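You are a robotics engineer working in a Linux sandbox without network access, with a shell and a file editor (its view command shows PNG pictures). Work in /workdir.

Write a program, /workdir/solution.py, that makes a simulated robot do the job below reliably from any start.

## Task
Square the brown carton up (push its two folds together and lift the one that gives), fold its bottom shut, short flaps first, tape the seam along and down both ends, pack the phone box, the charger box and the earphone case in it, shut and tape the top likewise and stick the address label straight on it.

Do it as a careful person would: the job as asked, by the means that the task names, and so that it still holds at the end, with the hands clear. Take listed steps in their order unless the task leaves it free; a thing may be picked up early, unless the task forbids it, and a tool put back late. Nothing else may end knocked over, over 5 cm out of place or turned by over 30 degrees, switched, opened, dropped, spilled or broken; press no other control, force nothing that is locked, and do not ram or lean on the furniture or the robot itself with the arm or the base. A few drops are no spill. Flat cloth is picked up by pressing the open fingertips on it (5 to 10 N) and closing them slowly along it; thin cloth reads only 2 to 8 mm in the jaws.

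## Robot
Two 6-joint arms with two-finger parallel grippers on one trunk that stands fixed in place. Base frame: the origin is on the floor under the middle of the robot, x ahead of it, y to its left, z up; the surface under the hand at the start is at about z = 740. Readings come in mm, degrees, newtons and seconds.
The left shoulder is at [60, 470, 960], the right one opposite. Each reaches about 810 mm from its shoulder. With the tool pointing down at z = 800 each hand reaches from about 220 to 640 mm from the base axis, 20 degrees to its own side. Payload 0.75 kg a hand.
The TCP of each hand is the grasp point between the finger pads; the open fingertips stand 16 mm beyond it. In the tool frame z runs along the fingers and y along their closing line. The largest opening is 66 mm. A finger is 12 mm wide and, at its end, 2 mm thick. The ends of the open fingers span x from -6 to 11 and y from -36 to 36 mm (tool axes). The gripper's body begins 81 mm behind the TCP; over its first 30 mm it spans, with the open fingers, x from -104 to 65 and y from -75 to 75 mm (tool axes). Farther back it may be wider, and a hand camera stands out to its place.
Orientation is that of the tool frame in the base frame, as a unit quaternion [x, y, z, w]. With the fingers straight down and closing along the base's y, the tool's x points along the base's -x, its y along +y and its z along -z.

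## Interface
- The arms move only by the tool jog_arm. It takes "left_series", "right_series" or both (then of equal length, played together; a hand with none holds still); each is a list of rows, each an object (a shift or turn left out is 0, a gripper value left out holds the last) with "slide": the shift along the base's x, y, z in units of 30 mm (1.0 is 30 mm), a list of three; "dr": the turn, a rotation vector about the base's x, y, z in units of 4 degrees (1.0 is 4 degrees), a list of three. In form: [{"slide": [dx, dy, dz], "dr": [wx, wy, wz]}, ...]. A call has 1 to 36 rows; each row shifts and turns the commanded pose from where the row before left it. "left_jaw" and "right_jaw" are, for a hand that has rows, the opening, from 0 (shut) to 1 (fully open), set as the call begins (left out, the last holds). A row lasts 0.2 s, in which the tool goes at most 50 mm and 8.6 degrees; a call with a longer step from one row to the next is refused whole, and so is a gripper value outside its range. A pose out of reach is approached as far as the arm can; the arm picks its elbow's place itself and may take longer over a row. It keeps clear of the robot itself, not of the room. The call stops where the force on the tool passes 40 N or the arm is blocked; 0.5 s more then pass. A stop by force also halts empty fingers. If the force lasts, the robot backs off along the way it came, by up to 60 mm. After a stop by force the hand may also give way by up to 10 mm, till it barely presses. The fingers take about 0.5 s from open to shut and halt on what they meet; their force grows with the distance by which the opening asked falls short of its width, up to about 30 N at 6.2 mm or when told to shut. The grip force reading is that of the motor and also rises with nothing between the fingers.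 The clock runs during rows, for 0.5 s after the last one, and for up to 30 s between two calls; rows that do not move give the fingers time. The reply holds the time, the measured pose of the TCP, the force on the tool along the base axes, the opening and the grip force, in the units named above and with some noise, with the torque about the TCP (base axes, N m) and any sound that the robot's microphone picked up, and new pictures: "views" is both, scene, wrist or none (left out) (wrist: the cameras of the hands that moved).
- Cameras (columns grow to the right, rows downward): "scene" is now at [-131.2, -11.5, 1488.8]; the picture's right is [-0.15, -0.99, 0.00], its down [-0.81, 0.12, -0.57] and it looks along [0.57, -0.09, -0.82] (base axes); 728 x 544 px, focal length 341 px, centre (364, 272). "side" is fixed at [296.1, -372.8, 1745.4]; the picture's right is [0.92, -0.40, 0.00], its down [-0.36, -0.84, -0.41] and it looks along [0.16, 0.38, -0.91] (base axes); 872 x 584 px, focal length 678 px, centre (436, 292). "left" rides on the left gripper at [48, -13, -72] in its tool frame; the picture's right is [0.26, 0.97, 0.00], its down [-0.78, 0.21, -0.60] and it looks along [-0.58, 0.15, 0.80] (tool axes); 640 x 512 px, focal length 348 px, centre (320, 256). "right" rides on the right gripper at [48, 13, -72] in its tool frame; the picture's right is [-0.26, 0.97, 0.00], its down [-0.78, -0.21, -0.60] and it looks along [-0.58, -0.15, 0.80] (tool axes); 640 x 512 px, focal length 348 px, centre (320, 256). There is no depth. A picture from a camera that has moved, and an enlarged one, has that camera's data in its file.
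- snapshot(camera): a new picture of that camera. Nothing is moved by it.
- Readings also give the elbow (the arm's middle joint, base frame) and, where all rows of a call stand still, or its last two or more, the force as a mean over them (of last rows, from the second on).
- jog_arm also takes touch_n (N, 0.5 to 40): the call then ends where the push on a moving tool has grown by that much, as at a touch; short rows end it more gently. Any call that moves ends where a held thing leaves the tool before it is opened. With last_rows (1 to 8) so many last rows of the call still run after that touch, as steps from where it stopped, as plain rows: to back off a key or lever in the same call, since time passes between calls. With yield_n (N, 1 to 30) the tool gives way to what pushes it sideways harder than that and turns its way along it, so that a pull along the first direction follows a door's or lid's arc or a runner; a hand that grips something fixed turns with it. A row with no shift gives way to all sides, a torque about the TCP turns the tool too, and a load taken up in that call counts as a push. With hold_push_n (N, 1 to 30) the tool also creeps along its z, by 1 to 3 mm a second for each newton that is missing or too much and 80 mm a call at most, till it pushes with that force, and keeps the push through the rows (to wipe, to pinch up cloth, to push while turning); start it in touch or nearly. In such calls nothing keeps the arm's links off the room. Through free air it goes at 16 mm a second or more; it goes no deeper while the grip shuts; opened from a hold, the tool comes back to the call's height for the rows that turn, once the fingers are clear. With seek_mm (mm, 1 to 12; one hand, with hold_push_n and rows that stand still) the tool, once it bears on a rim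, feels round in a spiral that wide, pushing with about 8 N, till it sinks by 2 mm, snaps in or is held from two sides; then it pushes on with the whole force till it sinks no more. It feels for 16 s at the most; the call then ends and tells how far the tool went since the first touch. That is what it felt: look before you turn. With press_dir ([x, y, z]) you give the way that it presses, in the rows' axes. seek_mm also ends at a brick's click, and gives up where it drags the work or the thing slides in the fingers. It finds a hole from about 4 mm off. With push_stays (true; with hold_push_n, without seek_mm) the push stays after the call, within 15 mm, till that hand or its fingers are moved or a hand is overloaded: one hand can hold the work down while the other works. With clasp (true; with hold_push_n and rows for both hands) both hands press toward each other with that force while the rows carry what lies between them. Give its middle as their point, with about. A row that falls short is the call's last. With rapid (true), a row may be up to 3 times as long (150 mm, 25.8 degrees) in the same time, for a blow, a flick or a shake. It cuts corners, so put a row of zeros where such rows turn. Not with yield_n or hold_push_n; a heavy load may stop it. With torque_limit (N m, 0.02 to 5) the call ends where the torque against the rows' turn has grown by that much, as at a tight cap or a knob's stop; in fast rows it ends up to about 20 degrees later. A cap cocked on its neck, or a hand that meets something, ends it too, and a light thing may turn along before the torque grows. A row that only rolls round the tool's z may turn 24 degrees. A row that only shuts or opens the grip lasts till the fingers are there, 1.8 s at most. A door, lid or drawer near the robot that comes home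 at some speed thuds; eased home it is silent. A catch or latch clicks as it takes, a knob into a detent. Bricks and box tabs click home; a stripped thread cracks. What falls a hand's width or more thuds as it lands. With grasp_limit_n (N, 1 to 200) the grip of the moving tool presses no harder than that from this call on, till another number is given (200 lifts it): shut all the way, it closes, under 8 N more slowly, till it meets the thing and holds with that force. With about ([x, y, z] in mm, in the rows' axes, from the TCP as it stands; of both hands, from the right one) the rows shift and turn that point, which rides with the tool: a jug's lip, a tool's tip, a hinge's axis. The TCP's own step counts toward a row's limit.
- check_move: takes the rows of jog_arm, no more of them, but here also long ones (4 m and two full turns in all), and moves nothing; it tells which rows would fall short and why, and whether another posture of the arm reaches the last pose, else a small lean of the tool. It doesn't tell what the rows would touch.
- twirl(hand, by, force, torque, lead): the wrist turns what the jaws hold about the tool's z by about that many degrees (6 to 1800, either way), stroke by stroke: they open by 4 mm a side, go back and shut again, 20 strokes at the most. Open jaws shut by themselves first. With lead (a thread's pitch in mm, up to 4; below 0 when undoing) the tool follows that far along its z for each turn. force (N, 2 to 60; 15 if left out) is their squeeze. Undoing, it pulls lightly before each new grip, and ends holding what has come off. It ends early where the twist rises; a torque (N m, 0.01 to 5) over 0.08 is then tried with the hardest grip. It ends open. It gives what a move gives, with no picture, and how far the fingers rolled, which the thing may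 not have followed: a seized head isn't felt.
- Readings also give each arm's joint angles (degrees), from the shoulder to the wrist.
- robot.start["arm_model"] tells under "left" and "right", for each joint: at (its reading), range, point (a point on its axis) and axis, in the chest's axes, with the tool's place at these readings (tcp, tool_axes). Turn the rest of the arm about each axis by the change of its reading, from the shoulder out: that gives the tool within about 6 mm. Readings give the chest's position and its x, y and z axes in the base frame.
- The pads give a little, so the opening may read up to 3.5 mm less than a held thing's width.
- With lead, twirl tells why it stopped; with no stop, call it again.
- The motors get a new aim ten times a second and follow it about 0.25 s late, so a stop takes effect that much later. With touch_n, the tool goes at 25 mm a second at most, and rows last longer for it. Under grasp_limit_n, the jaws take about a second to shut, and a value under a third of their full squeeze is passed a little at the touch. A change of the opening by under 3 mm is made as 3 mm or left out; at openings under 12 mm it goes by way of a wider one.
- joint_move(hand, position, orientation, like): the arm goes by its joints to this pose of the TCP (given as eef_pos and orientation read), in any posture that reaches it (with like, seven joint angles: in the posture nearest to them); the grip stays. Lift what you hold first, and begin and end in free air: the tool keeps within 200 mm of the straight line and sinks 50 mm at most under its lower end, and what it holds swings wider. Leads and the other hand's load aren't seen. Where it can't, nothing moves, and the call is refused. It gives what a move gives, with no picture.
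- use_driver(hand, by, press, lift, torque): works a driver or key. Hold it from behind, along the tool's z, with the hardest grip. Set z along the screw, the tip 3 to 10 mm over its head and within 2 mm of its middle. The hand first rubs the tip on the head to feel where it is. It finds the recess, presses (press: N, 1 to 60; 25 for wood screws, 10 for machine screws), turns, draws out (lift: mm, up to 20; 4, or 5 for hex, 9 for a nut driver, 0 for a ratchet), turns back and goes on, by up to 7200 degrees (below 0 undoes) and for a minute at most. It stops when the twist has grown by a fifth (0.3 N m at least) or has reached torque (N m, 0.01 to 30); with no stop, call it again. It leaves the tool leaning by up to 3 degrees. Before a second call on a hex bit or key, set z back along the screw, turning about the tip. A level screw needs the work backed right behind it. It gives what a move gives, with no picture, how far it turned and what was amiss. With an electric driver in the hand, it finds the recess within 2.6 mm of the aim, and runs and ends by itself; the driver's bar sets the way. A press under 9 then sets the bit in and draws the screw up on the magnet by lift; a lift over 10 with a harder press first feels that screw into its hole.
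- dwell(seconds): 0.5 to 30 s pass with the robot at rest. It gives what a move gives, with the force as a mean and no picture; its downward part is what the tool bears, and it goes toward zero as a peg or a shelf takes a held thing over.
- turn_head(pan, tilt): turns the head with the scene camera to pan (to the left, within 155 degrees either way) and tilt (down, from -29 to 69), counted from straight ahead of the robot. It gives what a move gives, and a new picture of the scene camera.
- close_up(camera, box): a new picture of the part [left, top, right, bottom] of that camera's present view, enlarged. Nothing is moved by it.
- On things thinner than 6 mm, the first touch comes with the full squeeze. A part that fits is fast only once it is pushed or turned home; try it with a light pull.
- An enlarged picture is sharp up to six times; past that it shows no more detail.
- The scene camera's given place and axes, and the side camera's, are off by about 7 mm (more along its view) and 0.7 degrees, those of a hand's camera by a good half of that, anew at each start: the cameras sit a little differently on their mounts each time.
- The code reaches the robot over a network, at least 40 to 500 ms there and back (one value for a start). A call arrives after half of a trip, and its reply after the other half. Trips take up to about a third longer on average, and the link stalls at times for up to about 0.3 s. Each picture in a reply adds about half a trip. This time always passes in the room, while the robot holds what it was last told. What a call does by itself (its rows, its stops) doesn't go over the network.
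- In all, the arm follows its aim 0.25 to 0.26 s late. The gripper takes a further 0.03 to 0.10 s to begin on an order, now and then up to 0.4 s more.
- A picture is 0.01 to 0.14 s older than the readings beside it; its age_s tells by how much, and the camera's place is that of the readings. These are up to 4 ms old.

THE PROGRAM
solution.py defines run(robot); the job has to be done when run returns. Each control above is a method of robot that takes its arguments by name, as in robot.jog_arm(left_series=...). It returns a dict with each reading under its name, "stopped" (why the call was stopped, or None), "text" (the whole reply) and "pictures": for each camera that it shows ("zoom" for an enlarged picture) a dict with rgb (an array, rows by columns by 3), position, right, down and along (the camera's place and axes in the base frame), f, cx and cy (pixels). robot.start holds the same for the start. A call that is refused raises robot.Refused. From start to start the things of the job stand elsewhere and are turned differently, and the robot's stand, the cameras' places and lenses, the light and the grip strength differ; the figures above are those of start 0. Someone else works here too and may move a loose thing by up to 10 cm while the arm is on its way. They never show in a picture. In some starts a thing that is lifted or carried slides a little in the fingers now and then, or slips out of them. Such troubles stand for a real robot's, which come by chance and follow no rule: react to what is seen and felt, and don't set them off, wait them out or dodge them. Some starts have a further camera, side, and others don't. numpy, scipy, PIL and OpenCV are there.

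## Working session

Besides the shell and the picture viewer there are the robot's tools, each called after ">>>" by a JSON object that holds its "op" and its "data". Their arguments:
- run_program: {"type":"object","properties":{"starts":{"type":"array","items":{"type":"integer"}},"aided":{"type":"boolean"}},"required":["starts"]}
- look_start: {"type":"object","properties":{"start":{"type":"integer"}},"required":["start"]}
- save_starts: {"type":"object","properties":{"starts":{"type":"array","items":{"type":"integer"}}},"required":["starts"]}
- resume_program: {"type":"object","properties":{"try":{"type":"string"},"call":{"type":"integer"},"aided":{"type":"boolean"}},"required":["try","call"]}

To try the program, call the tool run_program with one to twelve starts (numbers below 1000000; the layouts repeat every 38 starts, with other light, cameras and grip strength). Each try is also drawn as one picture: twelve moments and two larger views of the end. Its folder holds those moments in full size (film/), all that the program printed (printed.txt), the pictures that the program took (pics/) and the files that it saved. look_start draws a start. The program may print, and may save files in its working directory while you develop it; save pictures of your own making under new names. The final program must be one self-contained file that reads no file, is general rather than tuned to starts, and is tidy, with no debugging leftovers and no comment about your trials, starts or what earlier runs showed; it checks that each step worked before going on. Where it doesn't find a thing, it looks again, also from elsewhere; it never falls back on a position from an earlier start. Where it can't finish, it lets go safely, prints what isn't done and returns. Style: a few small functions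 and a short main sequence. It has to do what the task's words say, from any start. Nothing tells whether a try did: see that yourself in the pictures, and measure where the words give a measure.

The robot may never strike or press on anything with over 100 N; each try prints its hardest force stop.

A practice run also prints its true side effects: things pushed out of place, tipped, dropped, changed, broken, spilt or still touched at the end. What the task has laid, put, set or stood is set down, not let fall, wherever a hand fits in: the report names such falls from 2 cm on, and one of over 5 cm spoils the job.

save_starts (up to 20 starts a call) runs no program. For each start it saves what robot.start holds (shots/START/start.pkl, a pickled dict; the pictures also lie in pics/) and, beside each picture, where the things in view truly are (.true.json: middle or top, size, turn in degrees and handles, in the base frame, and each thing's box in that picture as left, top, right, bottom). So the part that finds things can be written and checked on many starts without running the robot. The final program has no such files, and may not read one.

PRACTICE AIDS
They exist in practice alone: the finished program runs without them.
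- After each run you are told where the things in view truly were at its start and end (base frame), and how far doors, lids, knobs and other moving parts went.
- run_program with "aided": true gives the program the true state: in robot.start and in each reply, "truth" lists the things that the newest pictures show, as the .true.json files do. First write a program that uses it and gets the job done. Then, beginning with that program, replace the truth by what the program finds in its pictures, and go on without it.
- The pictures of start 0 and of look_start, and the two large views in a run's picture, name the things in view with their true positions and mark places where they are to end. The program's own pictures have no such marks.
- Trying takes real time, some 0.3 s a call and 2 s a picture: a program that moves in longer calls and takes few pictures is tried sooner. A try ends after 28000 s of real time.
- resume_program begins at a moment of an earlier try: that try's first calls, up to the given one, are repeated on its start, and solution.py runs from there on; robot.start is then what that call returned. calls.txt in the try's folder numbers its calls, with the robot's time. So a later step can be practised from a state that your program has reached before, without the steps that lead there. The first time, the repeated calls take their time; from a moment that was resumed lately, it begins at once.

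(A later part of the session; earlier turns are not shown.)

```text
truly, at the start (base frame, mm): brown carton middle [398.0, -93.0, 742.0], turned -99.0 degrees; phone box middle [310.0, 160.0, 757.0], turned -102.0 degrees; brown carton inside top [356.0, -86.0, 818.0], turned -99.0 degrees; charger box middle [456.0, 138.0, 757.0], turned -4.0 degrees; earphone case middle [571.0, 236.0, 752.0], turned 51.0 degrees; address label middle [583.0, 108.0, 815.0], turned -89.0 degrees; brown carton back bottom flap middle [290.0, -227.0, 751.0], turned to 0.0 degrees (shut 90.0, open 0.0); brown carton front bottom flap middle [313.0, -79.0, 742.0], turned to 0.0 degrees (shut 90.0, open 0.0); brown carton left bottom flap middle [322.0, -45.0, 748.0], turned to 0.0 degrees (shut 90.0, open 0.0); brown carton back wall middle [375.0, -241.0, 751.0], turned to 178.0 degrees (shut 90.0, open 0.0); brown carton left wall middle [404.0, -58.0, 748.0], turned to 2.0 degrees (shut 90.0, open 0.0); white test lead middle [430.0, 389.0, 742.0]; label feeder middle [609.0, 109.0, 777.0], turned -89.0 degrees; brown carton back top flap middle [460.0, -254.0, 751.0], turned to 0.0 degrees (shut 90.0, open 0.0); brown carton front top flap middle [483.0, -106.0, 742.0], turned to 0.0 degrees (shut 90.0, open 0.0); brown carton left top flap middle [485.0, -71.0, 748.0], turned to 0.0 degrees (shut 90.0, open 0.0)
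truly, at the end (base frame, mm): brown carton middle [300.0, -134.0, 790.0], turned 130.0 degrees; phone box middle [410.0, -79.0, 764.0], turned -52.0 degrees; brown carton inside top [359.0, -85.0, 748.0], turned 130.0 degrees; charger box middle [340.0, -121.0, 763.0], turned 39.0 degrees; earphone case middle [379.0, -65.0, 793.0], turned 38.0 degrees; address label middle [329.0, -102.0, 840.0], turned -141.0 degrees; yellow banana plug middle [303.0, 533.0, 746.0], turned 0.0 degrees; yellow banana plug middle [347.0, 533.0, 746.0], turned 0.0 degrees; white usb plug middle [408.0, 531.0, 744.0], turned 0.0 degrees; yellow test lead middle [325.0, 386.0, 743.0]; white usb plug middle [452.0, 531.0, 744.0], turned 0.0 degrees; white test lead middle [430.0, 389.0, 742.0]; blue tape gun middle [545.0, -486.0, 769.0], turned 14.0 degrees
truly, parts that move: brown carton back bottom flap turns from 90 (shut) to 0 (open) degrees: 0 at the start, -19.6 to 90.5 on the way, 90 at the end; brown carton front bottom flap turns from 90 (shut) to 0 (open) degrees: 0 at the start, -7 to 90.4 on the way, 90 at the end; brown carton left bottom flap turns from 90 (shut) to 0 (open) degrees: 0 at the start, 0 to 152 on the way, 89.7 at the end; brown carton back wall turns from 90 (shut) to 0 (open) degrees: 178 at the start, 45 to 178 on the way, 92.5 at the end; brown carton left wall turns from 90 (shut) to 0 (open) degrees: 2 at the start, 2 to 135 on the way, 87.5 at the end; brown carton back top flap turns from 90 (shut) to 0 (open) degrees: 0 at the start, -58.5 to 90.4 on the way, 90.2 at the end; brown carton front top flap turns from 90 (shut) to 0 (open) degrees: 0 at the start, -66.3 to 90.4 on the way, 90.3 at the end; brown carton left top flap turns from 90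 (shut) to 0 (open) degrees: 0 at the start, 0 to 132.5 on the way, 90 at the end
The carton is packed, taped and labelled.

start 88: the program ran to its end; ended at 1511 s after 654 calls; force stops 0; side effects: none; picture: runs/141_start88/film.png
truly, at the start (base frame, mm): brown carton middle [430.0, -95.0, 742.0], turned -90.0 degrees; phone box middle [304.0, 194.0, 757.0], turned -86.0 degrees; brown carton inside top [388.0, -95.0, 818.0], turned -90.0 degrees; charger box middle [416.0, 84.0, 757.0], turned -28.0 degrees; earphone case middle [504.0, 57.0, 752.0], turned 77.0 degrees; address label middle [585.0, 130.0, 815.0], turned -90.0 degrees; brown carton front bottom flap middle [344.0, -95.0, 742.0], turned to 0.0 degrees (shut 90.0, open 0.0); brown carton left bottom flap middle [348.0, -60.0, 748.0], turned to 0.0 degrees (shut 90.0, open 0.0); brown carton back bottom flap middle [344.0, -245.0, 751.0], turned to 0.0 degrees (shut 90.0, open 0.0); brown carton left wall middle [430.0, -60.0, 748.0], turned to 2.0 degrees (shut 90.0, open 0.0); brown carton back wall middle [430.0, -245.0, 751.0], turned to 178.0 degrees (shut 90.0, open 0.0); brown carton left top flap middle [512.0, -60.0, 748.0], turned to 0.0 degrees (shut 90.0, open 0.0); brown carton front top flap middle [516.0, -95.0, 742.0], turned to 0.0 degrees (shut 90.0, open 0.0); brown carton back top flap middle [516.0, -245.0, 751.0], turned to 0.0 degrees (shut 90.0, open 0.0); label feeder middle [611.0, 130.0, 777.0], turned -90.0 degrees; yellow test lead middle [325.0, 386.0, 743.0]
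truly, at the end (base frame, mm): brown carton middle [313.0, -159.0, 790.0], turned 139.0 degrees; phone box middle [412.0, -92.0, 764.0], turned -46.0 degrees; brown carton inside top [364.0, -101.0, 748.0], turned 139.0 degrees; earphone case middle [385.0, -79.0, 793.0], turned 48.0 degrees; address label middle [338.0, -118.0, 840.0], turned -132.0 degrees; yellow banana plug middle [303.0, 533.0, 746.0], turned 0.0 degrees; yellow banana plug middle [347.0, 533.0, 746.0], turned 0.0 degrees; white usb plug middle [408.0, 531.0, 744.0], turned 0.0 degrees; yellow test lead middle [325.0, 386.0, 743.0]; white usb plug middle [452.0, 531.0, 744.0], turned 0.0 degrees; blue tape gun middle [476.0, -489.0, 769.0], turned 8.0 degrees; white test lead middle [430.0, 389.0, 742.0]
truly, parts that move: brown carton front bottom flap turns from 90 (shut) to 0 (open) degrees: 0 at the start, -6.7 to 90.4 on the way, 90 at the end; brown carton left bottom flap turns from 90 (shut) to 0 (open) degrees: 0 at the start, 0 to 150.7 on the way, 89.7 at the end; brown carton back bottom flap turns from 90 (shut) to 0 (open) degrees: 0 at the start, -18.9 to 90.5 on the way, 90 at the end; brown carton left wall turns from 90 (shut) to 0 (open) degrees: 2 at the start, 2 to 134.9 on the way, 87.5 at the end; brown carton back wall turns from 90 (shut) to 0 (open) degrees: 178 at the start, 45.1 to 178 on the way, 92.5 at the end; brown carton left top flap turns from 90 (shut) to 0 (open) degrees: 0 at the start, 0 to 132.5 on the way, 90 at the end; brown carton front top flap turns from 90 (shut) to 0 (open) degrees: 0 at the start, -60.9 to 90.4 on the way, 90.3 at the end; brown carton back top flap turns from 90 (shut) to 0 (open) degrees: 0 at the start, -60.2 to 90.5 on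 the way, 90.3 at the end
The carton is packed, taped and labelled.

start 90: the program ran to its end; ended at 1808 s after 637 calls; force stops 0; side effects: none; picture: runs/141_start90/film.png
truly, at the start (base frame, mm): brown carton middle [373.0, -137.0, 742.0], turned -83.0 degrees; phone box middle [355.0, 123.0, 757.0], turned 60.0 degrees; brown carton inside top [331.0, -142.0, 818.0], turned -83.0 degrees; charger box middle [478.0, 106.0, 757.0], turned 65.0 degrees; earphone case middle [563.0, -36.0, 752.0], turned 102.0 degrees; address label middle [610.0, 115.0, 815.0], turned -83.0 degrees; brown carton back wall middle [392.0, -285.0, 751.0], turned to 178.0 degrees (shut 90.0, open 0.0); brown carton back bottom flap middle [306.0, -296.0, 751.0], turned to 0.0 degrees (shut 90.0, open 0.0); brown carton left wall middle [368.0, -102.0, 748.0], turned to 2.0 degrees (shut 90.0, open 0.0); brown carton front bottom flap middle [287.0, -148.0, 742.0], turned to 0.0 degrees (shut 90.0, open 0.0); brown carton back top flap middle [478.0, -274.0, 751.0], turned to 0.0 degrees (shut 90.0, open 0.0); brown carton left bottom flap middle [286.0, -112.0, 748.0], turned to 0.0 degrees (shut 90.0, open 0.0); brown carton front top flap middle [458.0, -125.0, 742.0], turned to 0.0 degrees (shut 90.0, open 0.0); brown carton left top flap middle [450.0, -91.0, 748.0], turned to 0.0 degrees (shut 90.0, open 0.0); yellow test lead middle [375.0, 336.0, 743.0]; label feeder middle [635.0, 118.0, 777.0], turned -83.0 degrees
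truly, at the end (base frame, mm): brown carton middle [323.0, -159.0, 790.0], turned 138.0 degrees; phone box middle [419.0, -91.0, 764.0], turned 138.0 degrees; brown carton inside top [374.0, -102.0, 748.0], turned 138.0 degrees; charger box middle [361.0, -141.0, 763.0], turned 48.0 degrees; earphone case middle [391.0, -76.0, 793.0], turned 46.0 degrees; address label middle [350.0, -116.0, 840.0], turned -132.0 degrees; yellow banana plug middle [353.0, 483.0, 746.0], turned 0.0 degrees; yellow banana plug middle [397.0, 483.0, 746.0], turned 0.0 degrees; white usb plug middle [458.0, 481.0, 744.0], turned 0.0 degrees; yellow test lead middle [375.0, 336.0, 743.0]; white usb plug middle [502.0, 481.0, 744.0], turned 0.0 degrees; white test lead middle [480.0, 339.0, 742.0]; blue tape gun middle [570.0, -505.0, 769.0], turned 2.0 degrees
truly, parts that move: brown carton back wall turns from 90 (shut) to 0 (open) degrees: 178 at the start, 45 to 178 on the way, 92.5 at the end; brown carton back bottom flap turns from 90 (shut) to 0 (open) degrees: 0 at the start, -24 to 90.5 on the way, 90 at the end; brown carton left wall turns from 90 (shut) to 0 (open) degrees: 2 at the start, 2 to 135 on the way, 87.5 at the end; brown carton front bottom flap turns from 90 (shut) to 0 (open) degrees: 0 at the start, -4.3 to 90.4 on the way, 90 at the end; brown carton back top flap turns from 90 (shut) to 0 (open) degrees: 0 at the start, -61.1 to 90.5 on the way, 90.3 at the end; brown carton left bottom flap turns from 90 (shut) to 0 (open) degrees: 0 at the start, -1.1 to 150.9 on the way, 89.7 at the end; brown carton front top flap turns from 90 (shut) to 0 (open) degrees: 0 at the start, -61.3 to 90.4 on the way, 90.3 at the end; brown carton left top flap turns from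 90 (shut) to 0 (open) degrees: 0 at the start, -0.7 to 132.9 on the way, 90 at the end
The carton is packed, taped and labelled.

start 95: the program ran to its end; ended at 1493 s after 605 calls; force stops 0; side effects: none; picture: runs/141_start95/film.png
truly, at the start (base frame, mm): brown carton middle [470.0, -66.0, 742.0], turned -89.0 degrees; phone box middle [420.0, 130.0, 757.0], turned -88.0 degrees; brown carton inside top [428.0, -67.0, 818.0], turned -89.0 degrees; charger box middle [480.0, 246.0, 757.0], turned 89.0 degrees; earphone case middle [592.0, 250.0, 752.0], turned 88.0 degrees; address label middle [685.0, 130.0, 815.0], turned -90.0 degrees; brown carton front bottom flap middle [383.0, -68.0, 742.0], turned to 0.0 degrees (shut 90.0, open 0.0); brown carton left bottom flap middle [387.0, -33.0, 748.0], turned to 0.0 degrees (shut 90.0, open 0.0); brown carton back bottom flap middle [387.0, -218.0, 751.0], turned to 0.0 degrees (shut 90.0, open 0.0); brown carton left wall middle [469.0, -31.0, 748.0], turned to 2.0 degrees (shut 90.0, open 0.0); brown carton back wall middle [473.0, -216.0, 751.0], turned to 178.0 degrees (shut 90.0, open 0.0); brown carton left top flap middle [551.0, -29.0, 748.0], turned to 0.0 degrees (shut 90.0, open 0.0); brown carton front top flap middle [556.0, -64.0, 742.0], turned to 0.0 degrees (shut 90.0, open 0.0); brown carton back top flap middle [559.0, -214.0, 751.0], turned to 0.0 degrees (shut 90.0, open 0.0); yellow test lead middle [425.0, 386.0, 743.0]; white test lead middle [530.0, 389.0, 742.0]
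truly, at the end (base frame, mm): brown carton middle [353.0, -154.0, 790.0], turned 139.0 degrees; phone box middle [454.0, -84.0, 764.0], turned -44.0 degrees; brown carton inside top [404.0, -96.0, 748.0], turned 139.0 degrees; charger box middle [390.0, -134.0, 763.0], turned 46.0 degrees; earphone case middle [421.0, -73.0, 793.0], turned 51.0 degrees; address label middle [378.0, -109.0, 840.0], turned -131.0 degrees; yellow banana plug middle [403.0, 533.0, 746.0], turned 0.0 degrees; yellow banana plug middle [447.0, 533.0, 746.0], turned 0.0 degrees; yellow test lead middle [425.0, 386.0, 743.0]; white usb plug middle [508.0, 531.0, 744.0], turned 0.0 degrees; blue tape gun middle [563.0, -496.0, 769.0], turned 8.0 degrees; white usb plug middle [552.0, 531.0, 744.0], turned 0.0 degrees; white test lead middle [530.0, 389.0, 742.0]
truly, parts that move: brown carton front bottom flap turns from 90 (shut) to 0 (open) degrees: 0 at the start, -5.4 to 90.4 on the way, 90 at the end; brown carton left bottom flap turns from 90 (shut) to 0 (open) degrees: 0 at the start, 0 to 150.1 on the way, 89.7 at the end; brown carton back bottom flap turns from 90 (shut) to 0 (open) degrees: 0 at the start, -34.1 to 90.5 on the way, 90 at the end; brown carton left wall turns from 90 (shut) to 0 (open) degrees: 2 at the start, 2 to 135 on the way, 87.4 at the end; brown carton back wall turns from 90 (shut) to 0 (open) degrees: 178 at the start, 45 to 178 on the way, 92.6 at the end; brown carton left top flap turns from 90 (shut) to 0 (open) degrees: 0 at the start, -2.3 to 133 on the way, 90 at the end; brown carton front top flap turns from 90 (shut) to 0 (open) degrees: 0 at the start, -61 to 90.4 on the way, 90.3 at the end; brown carton back top flap turns from 90 (shut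) to 0 (open) degrees: 0 at the start, -59.6 to 90.5 on the way, 90.3 at the end
The carton is packed, taped and labelled.

start 98: the program ran to its end; ended at 1839 s after 825 calls; force stops 0; side effects: none; picture: runs/141_start98/film.png
truly, at the start (base frame, mm): brown carton middle [430.0, -195.0, 742.0], turned -90.0 degrees; phone box middle [374.0, 99.0, 757.0], turned -13.0 degrees; brown carton inside top [388.0, -195.0, 818.0], turned -90.0 degrees; charger box middle [511.0, 106.0, 757.0], turned 5.0 degrees; earphone case middle [399.0, -17.0, 752.0], turned 113.0 degrees; address label middle [585.0, 30.0, 815.0], turned -90.0 degrees; yellow test lead middle [325.0, 287.0, 743.0]; white test lead middle [430.0, 289.0, 742.0]; brown carton left bottom flap middle [348.0, -160.0, 748.0], turned to 0.0 degrees (shut 90.0, open 0.0); brown carton front bottom flap middle [344.0, -195.0, 742.0], turned to 0.0 degrees (shut 90.0, open 0.0); brown carton left wall middle [430.0, -160.0, 748.0], turned to 2.0 degrees (shut 90.0, open 0.0); label feeder middle [611.0, 30.0, 777.0], turned -90.0 degrees; brown carton back bottom flap middle [344.0, -345.0, 751.0], turned to 0.0 degrees (shut 90.0, open 0.0); brown carton left top flap middle [512.0, -160.0, 748.0], turned to 0.0 degrees (shut 90.0, open 0.0); brown carton back wall middle [430.0, -345.0, 751.0], turned to 178.0 degrees (shut 90.0, open 0.0); brown carton front top flap middle [516.0, -195.0, 742.0], turned to 0.0 degrees (shut 90.0, open 0.0)
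truly, at the end (base frame, mm): brown carton middle [331.0, -155.0, 790.0], turned 138.0 degrees; phone box middle [429.0, -89.0, 764.0], turned 135.0 degrees; brown carton inside top [382.0, -99.0, 748.0], turned 138.0 degrees; charger box middle [367.0, -139.0, 763.0], turned 47.0 degrees; earphone case middle [405.0, -78.0, 793.0], turned -130.0 degrees; address label middle [356.0, -117.0, 840.0], turned -131.0 degrees; yellow banana plug middle [303.0, 434.0, 746.0], turned 0.0 degrees; yellow banana plug middle [347.0, 434.0, 746.0], turned 0.0 degrees; blue tape gun middle [447.0, -591.0, 769.0], turned 10.0 degrees; white usb plug middle [408.0, 432.0, 744.0], turned 0.0 degrees; white usb plug middle [452.0, 431.0, 744.0], turned 0.0 degrees; yellow test lead middle [325.0, 287.0, 743.0]; bench meter middle [600.0, 550.0, 790.0], turned -90.0 degrees; white test lead middle [430.0, 289.0, 742.0]
truly, parts that move: brown carton left bottom flap turns from 90 (shut) to 0 (open) degrees: 0 at the start, -0.3 to 151 on the way, 89.7 at the end; brown carton front bottom flap turns from 90 (shut) to 0 (open) degrees: 0 at the start, -5.9 to 90.4 on the way, 90 at the end; brown carton left wall turns from 90 (shut) to 0 (open) degrees: 2 at the start, 2 to 135 on the way, 87.5 at the end; brown carton back bottom flap turns from 90 (shut) to 0 (open) degrees: 0 at the start, -21.5 to 90.5 on the way, 90 at the end; brown carton left top flap turns from 90 (shut) to 0 (open) degrees: 0 at the start, -0.8 to 133 on the way, 90 at the end; brown carton back wall turns from 90 (shut) to 0 (open) degrees: 178 at the start, 45 to 178 on the way, 92.5 at the end; brown carton front top flap turns from 90 (shut) to 0 (open) degrees: 0 at the start, -62.2 to 90.4 on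 the way, 90.3 at the end; brown carton back top flap turns from 90 (shut) to 0 (open) degrees: 0 at the start, -56.2 to 90.5 on the way, 90.3 at the end
Trouble: something slipped out of a hand
Trouble: the long flaps do not shut
The carton is packed, taped and labelled.

start 104: the program ran to its end; ended at 1600 s after 663 calls; force stops 0; side effects: none; picture: runs/141_start104/film.png
truly, at the start (base frame, mm): brown carton middle [353.0, -135.0, 742.0], turned -77.0 degrees; phone box middle [362.0, 214.0, 757.0], turned 176.0 degrees; brown carton inside top [312.0, -144.0, 818.0], turned -77.0 degrees; charger box middle [518.0, 89.0, 757.0], turned 166.0 degrees; earphone case middle [521.0, -24.0, 752.0], turned -119.0 degrees; address label middle [617.0, 109.0, 815.0], turned -72.0 degrees; brown carton left wall middle [345.0, -101.0, 748.0], turned to 2.0 degrees (shut 90.0, open 0.0); brown carton left bottom flap middle [265.0, -119.0, 748.0], turned to 0.0 degrees (shut 90.0, open 0.0); brown carton front bottom flap middle [269.0, -154.0, 742.0], turned to 0.0 degrees (shut 90.0, open 0.0); brown carton left top flap middle [426.0, -83.0, 748.0], turned to 0.0 degrees (shut 90.0, open 0.0); brown carton front top flap middle [437.0, -116.0, 742.0], turned to 0.0 degrees (shut 90.0, open 0.0); brown carton back wall middle [386.0, -281.0, 751.0], turned to 178.0 degrees (shut 90.0, open 0.0); brown carton back bottom flap middle [302.0, -300.0, 751.0], turned to 0.0 degrees (shut 90.0, open 0.0); brown carton back top flap middle [470.0, -262.0, 751.0], turned to 0.0 degrees (shut 90.0, open 0.0); yellow test lead middle [325.0, 386.0, 743.0]; white test lead middle [430.0, 389.0, 742.0]
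truly, at the end (base frame, mm): brown carton middle [320.0, -160.0, 790.0], turned 136.0 degrees; phone box middle [423.0, -98.0, 764.0], turned 132.0 degrees; charger box middle [358.0, -143.0, 763.0], turned -136.0 degrees; earphone case middle [398.0, -88.0, 793.0], turned 136.0 degrees; address label middle [352.0, -114.0, 840.0], turned -133.0 degrees; yellow banana plug middle [303.0, 533.0, 746.0], turned 0.0 degrees; yellow banana plug middle [347.0, 533.0, 746.0], turned 0.0 degrees; white usb plug middle [408.0, 531.0, 744.0], turned 0.0 degrees; yellow test lead middle [325.0, 386.0, 743.0]; white usb plug middle [452.0, 531.0, 744.0], turned 0.0 degrees; white test lead middle [430.0, 389.0, 742.0]; blue tape gun middle [505.0, -474.0, 769.0], turned 12.0 degrees
truly, parts that move: brown carton left wall turns from 90 (shut) to 0 (open) degrees: 2 at the start, 2 to 135 on the way, 88 at the end; brown carton left bottom flap turns from 90 (shut) to 0 (open) degrees: 0 at the start, 0 to 151 on the way, 89.7 at the end; brown carton front bottom flap turns from 90 (shut) to 0 (open) degrees: 0 at the start, -5.3 to 90.4 on the way, 90 at the end; brown carton left top flap turns from 90 (shut) to 0 (open) degrees: 0 at the start, 0 to 132.9 on the way, 90 at the end; brown carton front top flap turns from 90 (shut) to 0 (open) degrees: 0 at the start, -62.3 to 90.4 on the way, 90.3 at the end; brown carton back wall turns from 90 (shut) to 0 (open) degrees: 178 at the start, 45 to 178 on the way, 92 at the end; brown carton back bottom flap turns from 90 (shut) to 0 (open) degrees: 0 at the start, -21.3 to 90.6 on the way, 90 at the end; brown carton back top flap turns from 90 (shut) to 0 (open) degrees: 0 at the start, -59.4 to 90.5 on the way, 90.3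 at the end
The carton is packed, taped and labelled.
```

View /workdir/runs/141_start84/film.png

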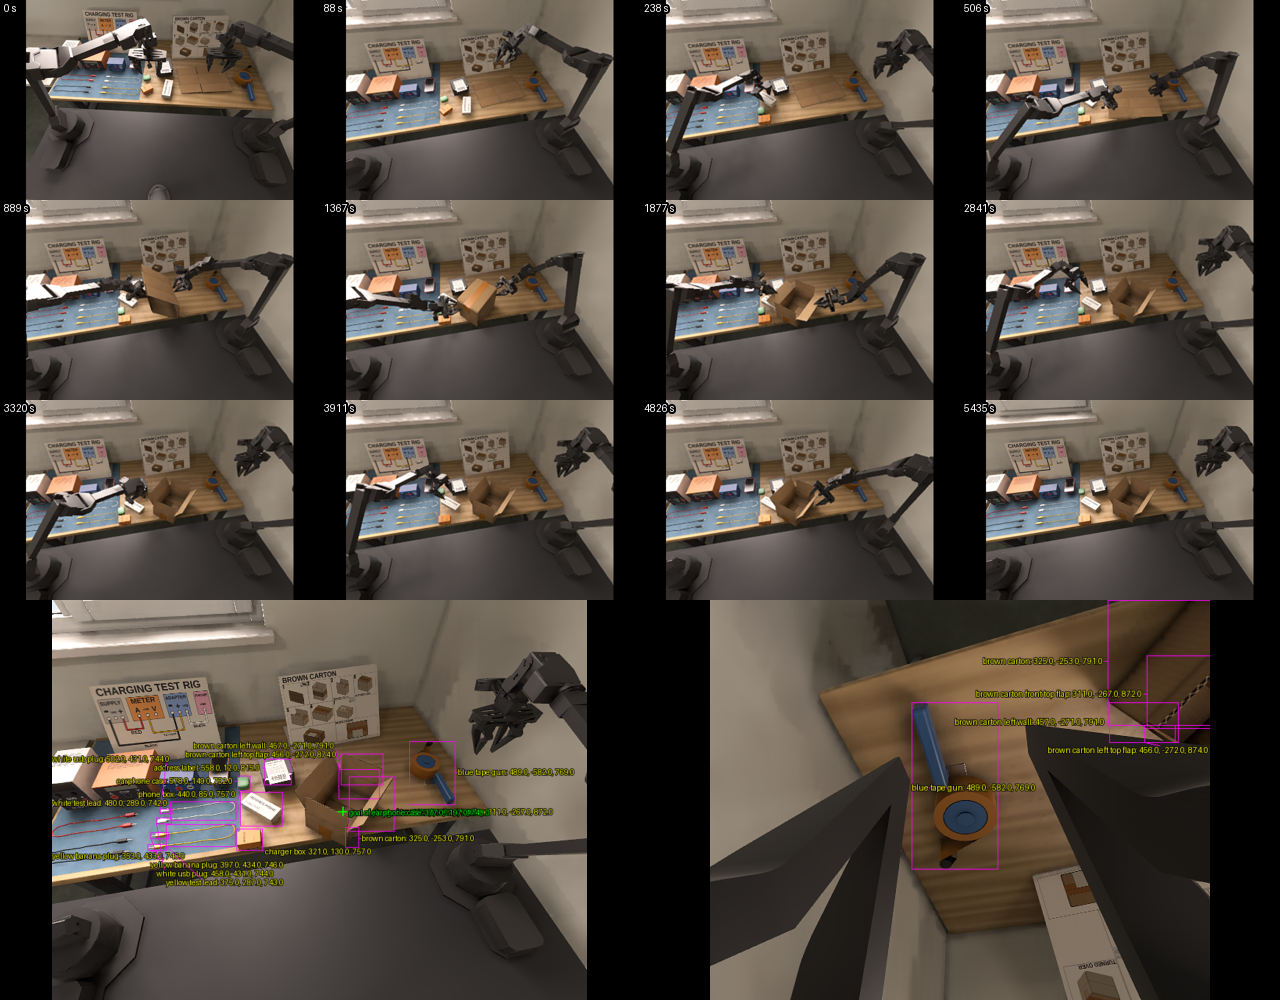

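```bash
cd /workdir; wc -l src/*.py; cat src/goods.py
```

```text
   434 src/core.py
   267 src/find.py
   243 src/flaps.py
    31 src/flip.py
   258 src/goods.py
    68 src/job.py
    97 src/label.py
   206 src/scene.py
   263 src/sight.py
   165 src/square.py
   370 src/tape.py
  2402 total
# ---------------------------------------------------------------- goods

FLOOR, OVER_FLAPS, GOOD_WEIGHT = TABLE + 7, TABLE + 220, 1.0
# Where each good goes in the carton: how far along the seam, how far beyond it, and at what height it comes to rest.
STOWAGE = {'phone box': (-26, 34, FLOOR), 'charger box': (-18, -37, FLOOR), 'earphone case': (-5, 30, FLOOR + 34)}
HUES = {'phone box': 0.045, 'charger box': 0.145, 'earphone case': 0.09}     # by how much each stands out from the card at least
# A hand with its fingers either side of a good, tipped by lean toward the good's length and by slant about it.
Grip = namedtuple('Grip', 'arm good lean slant', defaults=(0,))


def gap(thing, others):
    """The least room on the table between a thing, which may be at many places, and others."""
    rooms = []
    for other in others:
        axes = np.array([way for along in (thing.along, other.along) for way in (along, cross(Z, along))])
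        extents = np.abs(axes @ axes.T) @ vec(*thing.size[:2], *other.size[:2]) / 2
        rooms.append((np.abs((thing.centre - other.centre) @ axes.T) - extents).max(-1))
    return np.min(rooms, axis=0)


def aspects(good):
    """A good as it lies for a hand that comes from either end, or from either side if the jaws span its length."""
    length, width, height = good.size
    turned = Thing(good.centre, cross(Z, good.along), (width, length, height))
    return [aspect._replace(along=aspect.along * way) for aspect in [good, turned][:1 + (length < 60)] for way in (1, -1)]


def pose_for(grip):
    good, lean = grip.good, grip.lean
    height = max(6 + lean / 8 + abs(grip.slant) / 2, good.size[2] - 18)
    return Pose(at_height(good.centre, TABLE + height), turn(good.along, grip.slant) @ leaning(good.along, lean, x=good.along))


def usable(grip, others):
    low = pose_for(grip)
    poses, opening = (low, shifted(low, 50 * Z)), min(66, grip.good.size[1] + 16)
    return (all(map(grip.arm.reaches, poses)) and all(grip.arm.clearance(pose, others, opening) > 3 for pose in poses)
            and gap(grip.good, [other for other in others if other.size[2] > 60]) > -3)


def grips_on(rig, good, others, leans=(20, 28, 10, 38, 45), slants=(0, 10, -10, 16, -16)):
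    """The ways to grip a good where it lies, the handiest first, except those that have missed."""
    for slant, lean, aspect, arm in product(slants if good.size[1] < 55 else (0,), leans, aspects(good), rig.arms):
        grip = Grip(arm, aspect, lean, slant)
        if (aspect.along @ arm.homeward(good.centre) > -0.4 and usable(grip, others)
                and all(row_count(pose_for(grip), miss, 8, 6) > 1 for miss in rig.scene.misses)):
            yield grip


def as_seen(grip, good):
    """The same grip on a good that lies a little otherwise."""
    return grip._replace(good=max(aspects(good), key=lambda aspect: aspect.along @ grip.good.along))


def take(rig, name, grip):
    """Grips a good and gives the grip it is held with; None if that did not work out."""
    arm = grip.arm
    rig.retire(rig.arms[arm is rig.left])
    rig.swing({arm: arm.raised(shifted(pose_for(grip), 45 * grip.good.along), 100)}, jaws={arm: grip.good.size[1] + 16})
    for height in (50, 25):
        if not confirm(rig, arm, name, *rig.scene.goods[name][:2]):
            break
        grip = as_seen(grip, rig.scene.goods[name])
        rig.reach({arm: shifted(pose_for(grip), height * Z)}, speed=15, jaws={arm: grip.good.size[1] + 16})
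    else:
        pose = pose_for(grip)
        del rig.scene.goods[name]
        rig.move({arm: shifted(pose, 7 * Z)}, speed=6)
        if arm.lag()[2] > -7:
            rig.move({arm: pose}, speed=6)
            rig.grip(arm, 0, grasp_limit_n=18)
            if abs(arm.width + 1.5 - grip.good.size[1]) < 6:
                third = pose.R.T @ grip.good.along * grip.good.size[0] / 3
                arm.hold(arm.pose, GOOD_WEIGHT, [(-third, 25), (third, 25)])
                return grip
            rig.grip(arm, 66, grasp_limit_n=200)
        rig.scene.misses.append(pose)
    rig.move({arm: arm.raised(arm.target, 70)})
    return None


def put_down(rig, grip):
    arm, pose = grip.arm, pose_for(grip)
    rig.move({arm: arm.raised(arm.target, 50)})
    rig.swing({arm: arm.raised(pose, 100)})
    rig.reach({arm: shifted(pose, 25 * Z)})
    rig.move({arm: shifted(pose, -2 * Z)}, speed=8)
    arm.release()
    rig.grip(arm, grip.good.size[1] + 14, grasp_limit_n=200)
    rig.move({arm: [shifted(pose, 50 * Z), arm.raised(pose, 120)]})


def lies_in_carton(rig, name):
    """Looks into the open carton for the hue of a good."""
    def stands_out(view):
        places, contrast = contrasts(view, kind._replace(tint=kind.tint - np.mean(kind.tint)), box.top, (110, 110))
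        inside = np.all(np.abs((places - box.top[:2]) @ np.c_[box.along, cross(Z, box.along)][:2]) < (85, 52), axis=-1); inlook(rig,name,view,contrast[inside].max())
        return contrast[inside].max()

    box, kind = rig.scene.box, KINDS[name]
    return any(stands_out(views[-1]) > HUES[name] for views in views_of(rig, box.top - 40 * Z, 180))


def stow(rig, name, grip):
    """Lowers the held good into the carton, with the hand slanted so that it fits between the flaps."""
    def pose(part, height):
        slant = -0.43 * aside * part
        p = at_height(box.top, height + source.p[2] - TABLE + width / 2 * abs(sin(slant)))
        return Pose(p + t * ramp(part, 0.3, -15, 1, along) + cross(t, Z) * aside * part, turn(t, slant) @ leaning(t, 28, x=t))

    arm, source, width = grip.arm, pose_for(grip), grip.good.size[1]
    rig.move({arm: arm.raised(source, OVER_FLAPS - source.p[2])})
    box = find_box(rig, rig.scene.box)
    t, (along, aside, floor) = box.along, STOWAGE[name]
    inside = [pose(0.3, box.top[2] + 20), pose(0.5, box.top[2] - 16), pose(1, max(floor + 10, FLOOR + 46)), pose(1, floor - 2)]
    above = arm.raised(inside[0], OVER_FLAPS - inside[0].p[2])
    rig.swing({arm: above})
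    rig.reach({arm: inside[0]}, speed=15); psee(rig,'0',name,box,arm)
    rig.move({arm: inside[1:]}, speed=8); psee(rig,'in',name,box,arm)
    arm.release()
    rig.grip(arm, width + 8, grasp_limit_n=200)
    rig.move({arm: inside[-2::-1] + [above]}, speed=12); psee(rig,'out',name,box,arm)


def packing_zone(scene, margin=0):
    """Where the carton stands with its flaps spread."""
    return Thing(packing_spot(scene), SEAM, (LONG + 10 + 2 * margin, SHORT + 80 + 2 * margin, WALL + FLAP + 4))


def zones_in_use(scene):
    """Where the carton and the hands will be before the goods are packed."""
    flat, goal = scene.carton, flat_goal(scene)
    sweep = [Thing(flat.centre + (goal - flat.centre) * s, turn(Z, wrap(90 - yaw_of(flat.along)) * s) @ flat.along, flat.size)
             for s in np.linspace(0.2, 1, 5)]
    return sweep + [Thing(goal, Y, (400, 260)), Thing(goal + 215 * Y, Y, (90, 50)),
                    Thing(work_spot(scene) + 15 * SEAM, SEAM, (290, 190))]


class Clearing:
    """Plans how to shift the goods out of the zones in use, to places from which they can be packed."""

    def __init__(self, rig, in_use):
        self.rig, self.scene = rig, (scene := rig.scene)
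        self.in_use, self.box = in_use, packing_zone(scene, 6 if scene.box else 0)
        self.spots = np.array([(x, y, TABLE) for x in scene.edge + np.arange(30, 350, 10) for y in np.arange(-400, scene.mat, 10)
                               if norm((x, -abs(y)) - SHOULDER[:2]) < 610])
        self.bounds = [Thing(vec(scene.edge - 500, 0, TABLE), X, (1000, 4000)),
                       Thing(vec(0, scene.mat + 520, TABLE), X, (4000, 1000)),
                       block_round(scene.gun, 40), scene.placard._replace(centre=scene.placard.centre - 15 * X)]

    def packable(self, name, goods, leans=(28, 20, 38)):
        later = [good for other, good in goods.items() if list(STOWAGE).index(other) > list(STOWAGE).index(name)]
        return any(grips_on(self.rig, goods[name], later + self.scene.feeder + [self.box], leans, (0,)))

    def untidiness(self, name, goods):
        return 2 if gap(goods[name], self.in_use) < -2 else not self.packable(name, goods)

    def shifts(self, name, goods):
        """Grips to take a good with and to put it down with: at the nearest free place, the foremost and the hindmost."""
        good, others = goods[name], [goods[other] for other in goods if other != name] + self.scene.feeder
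        sources = list(islice(grips_on(self.rig, good, others + [self.scene.carton]), 8))
        places = []
        for along in (good.along, X, Y, level(45), level(135)):
            anywhere = Thing(self.spots, along, good.size)
            free = (gap(anywhere, self.in_use + self.bounds + [self.scene.carton]) > 7) & (gap(anywhere, others) > 15)
            places += [Thing(spot, along, good.size) for spot in self.spots[free]]
        for order in (lambda p: norm(p - good.centre), lambda p: p[0] - p[1] / 4, lambda p: -p[0] - p[1]):
            options = ((source, Grip(source.arm, aspect, source.lean), place)
                       for place in sorted(places if sources else [], key=lambda place: order(place.centre))
                       if self.packable(name, {**goods, name: place}, (28, 20))
                       for source in sources for aspect in aspects(place) if aspect.size == source.good.size)
            yield from islice((option for option in options if usable(option[1], others + [self.scene.carton])), 1)

    def plan(self):
        """The fewest shifts, as (name, grip to take, grip to put down), that leave the goods as tidy as can be."""
        trials = [([], self.scene.goods)]
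        best, least = [], math.inf
        for moves, goods in trials:
            untidiness = sum(self.untidiness(name, goods) for name in goods)
            if untidiness < least:
                best, least = moves, untidiness
            if not least:
                break
            for name in [name for name in goods if all(name != move[0] for move in moves)]:
                trials += [(moves + [(name, source, goal)], {**goods, name: place})
                           for source, goal, place in self.shifts(name, goods)]
        return best

    def slides(self, name):
        """Paths, as {arm: poses}, for fingertips that slide a good which can't be gripped to where it can."""
        good = self.scene.goods[name]
        others = [thing for thing in self.scene.obstacles() if thing is not good]
        if not self.untidiness(name, self.scene.goods) or any(grips_on(self.rig, good, others)):
            return
        for distance, way in product((40, 70, 100), compass(16)):
            stops = good.centre + np.outer(np.linspace(0, distance, 5), way)
            rooms = [gap(good._replace(centre=stops), [other]) for other in others + self.bounds]
            blocked = any(room.min() < min(room[0] - 1, 5) for room in rooms)
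            if blocked or not any(grips_on(self.rig, good._replace(centre=stops[-2]), others)):
                continue
            for shift, arm, lean in product((0, 0.25, -0.25), self.rig.arms, (15, 30, 45)):
                home, on_top = arm.homeward(good.centre), good.along * good.size[0] * shift + Z * good.size[2]
                path = [Pose(stop + on_top, leaning(home, lean, x=home)) for stop in stops]
                if all(arm.reaches(pose) and arm.clearance(pose, others, 0) > 3 for pose in path):
                    yield {arm: path}


def fetch(rig, name, grip, deliver):
    """Picks a good up and delivers it; after trouble it is set down where it was. Gives the place where to look for it."""
    arm = grip.arm
    try:
        if grip := take(rig, name, grip):
            rig.move({arm: shifted(arm.target, 50 * Z)}, speed=15)
            deliver(grip)
    except Dropped:
        rig.move({arm: arm.raised(arm.target, max(0, OVER_FLAPS - arm.target.p[2]))}, jaws={arm: 50}, grasp_limit_n=200)
    except Trouble:
        if arm.load:
            rig.move({arm: arm.raised(arm.target, 80)})
            put_down(rig, grip)
        raise
    return arm.pose.p


def clear_the_way(rig, in_use):
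    goods = rig.scene.goods
    for _ in range(8):
        clearing = Clearing(rig, in_use)
        if moves := clearing.plan():
            name, source, goal = moves[0]
            place = fetch(rig, name, source, lambda grip: put_down(rig, goal))
        elif slide := next(((name, paths) for name in goods for paths in clearing.slides(name)), None):
            name, paths = slide
            rig.retire()
            drag(rig, paths, 5)
            place = goods.pop(name).centre
        else:
            break
        if name not in goods:
            find(rig, name, place)


def pack_good(rig, name):
    scene, place = rig.scene, None
    for _ in range(7):
        if name not in scene.goods:
            if lies_in_carton(rig, name):
                return
            find(rig, name, place)
        spread_long_flaps(rig)
        others = [good for other, good in scene.goods.items() if other != name] + scene.feeder + [scene.carton]
        if grip := next(grips_on(rig, scene.goods[name], others, (28, 20, 38, 24, 33)), None):
            place = fetch(rig, name, grip, lambda grip: stow(rig, name, grip))
            find_box(rig, scene.box)
        else:
            shift_carton(rig, packing_spot(scene) - 110 * Y)
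            clear_the_way(rig, [packing_zone(scene)])
    raise Trouble(f'the {name} cannot be picked up')
```

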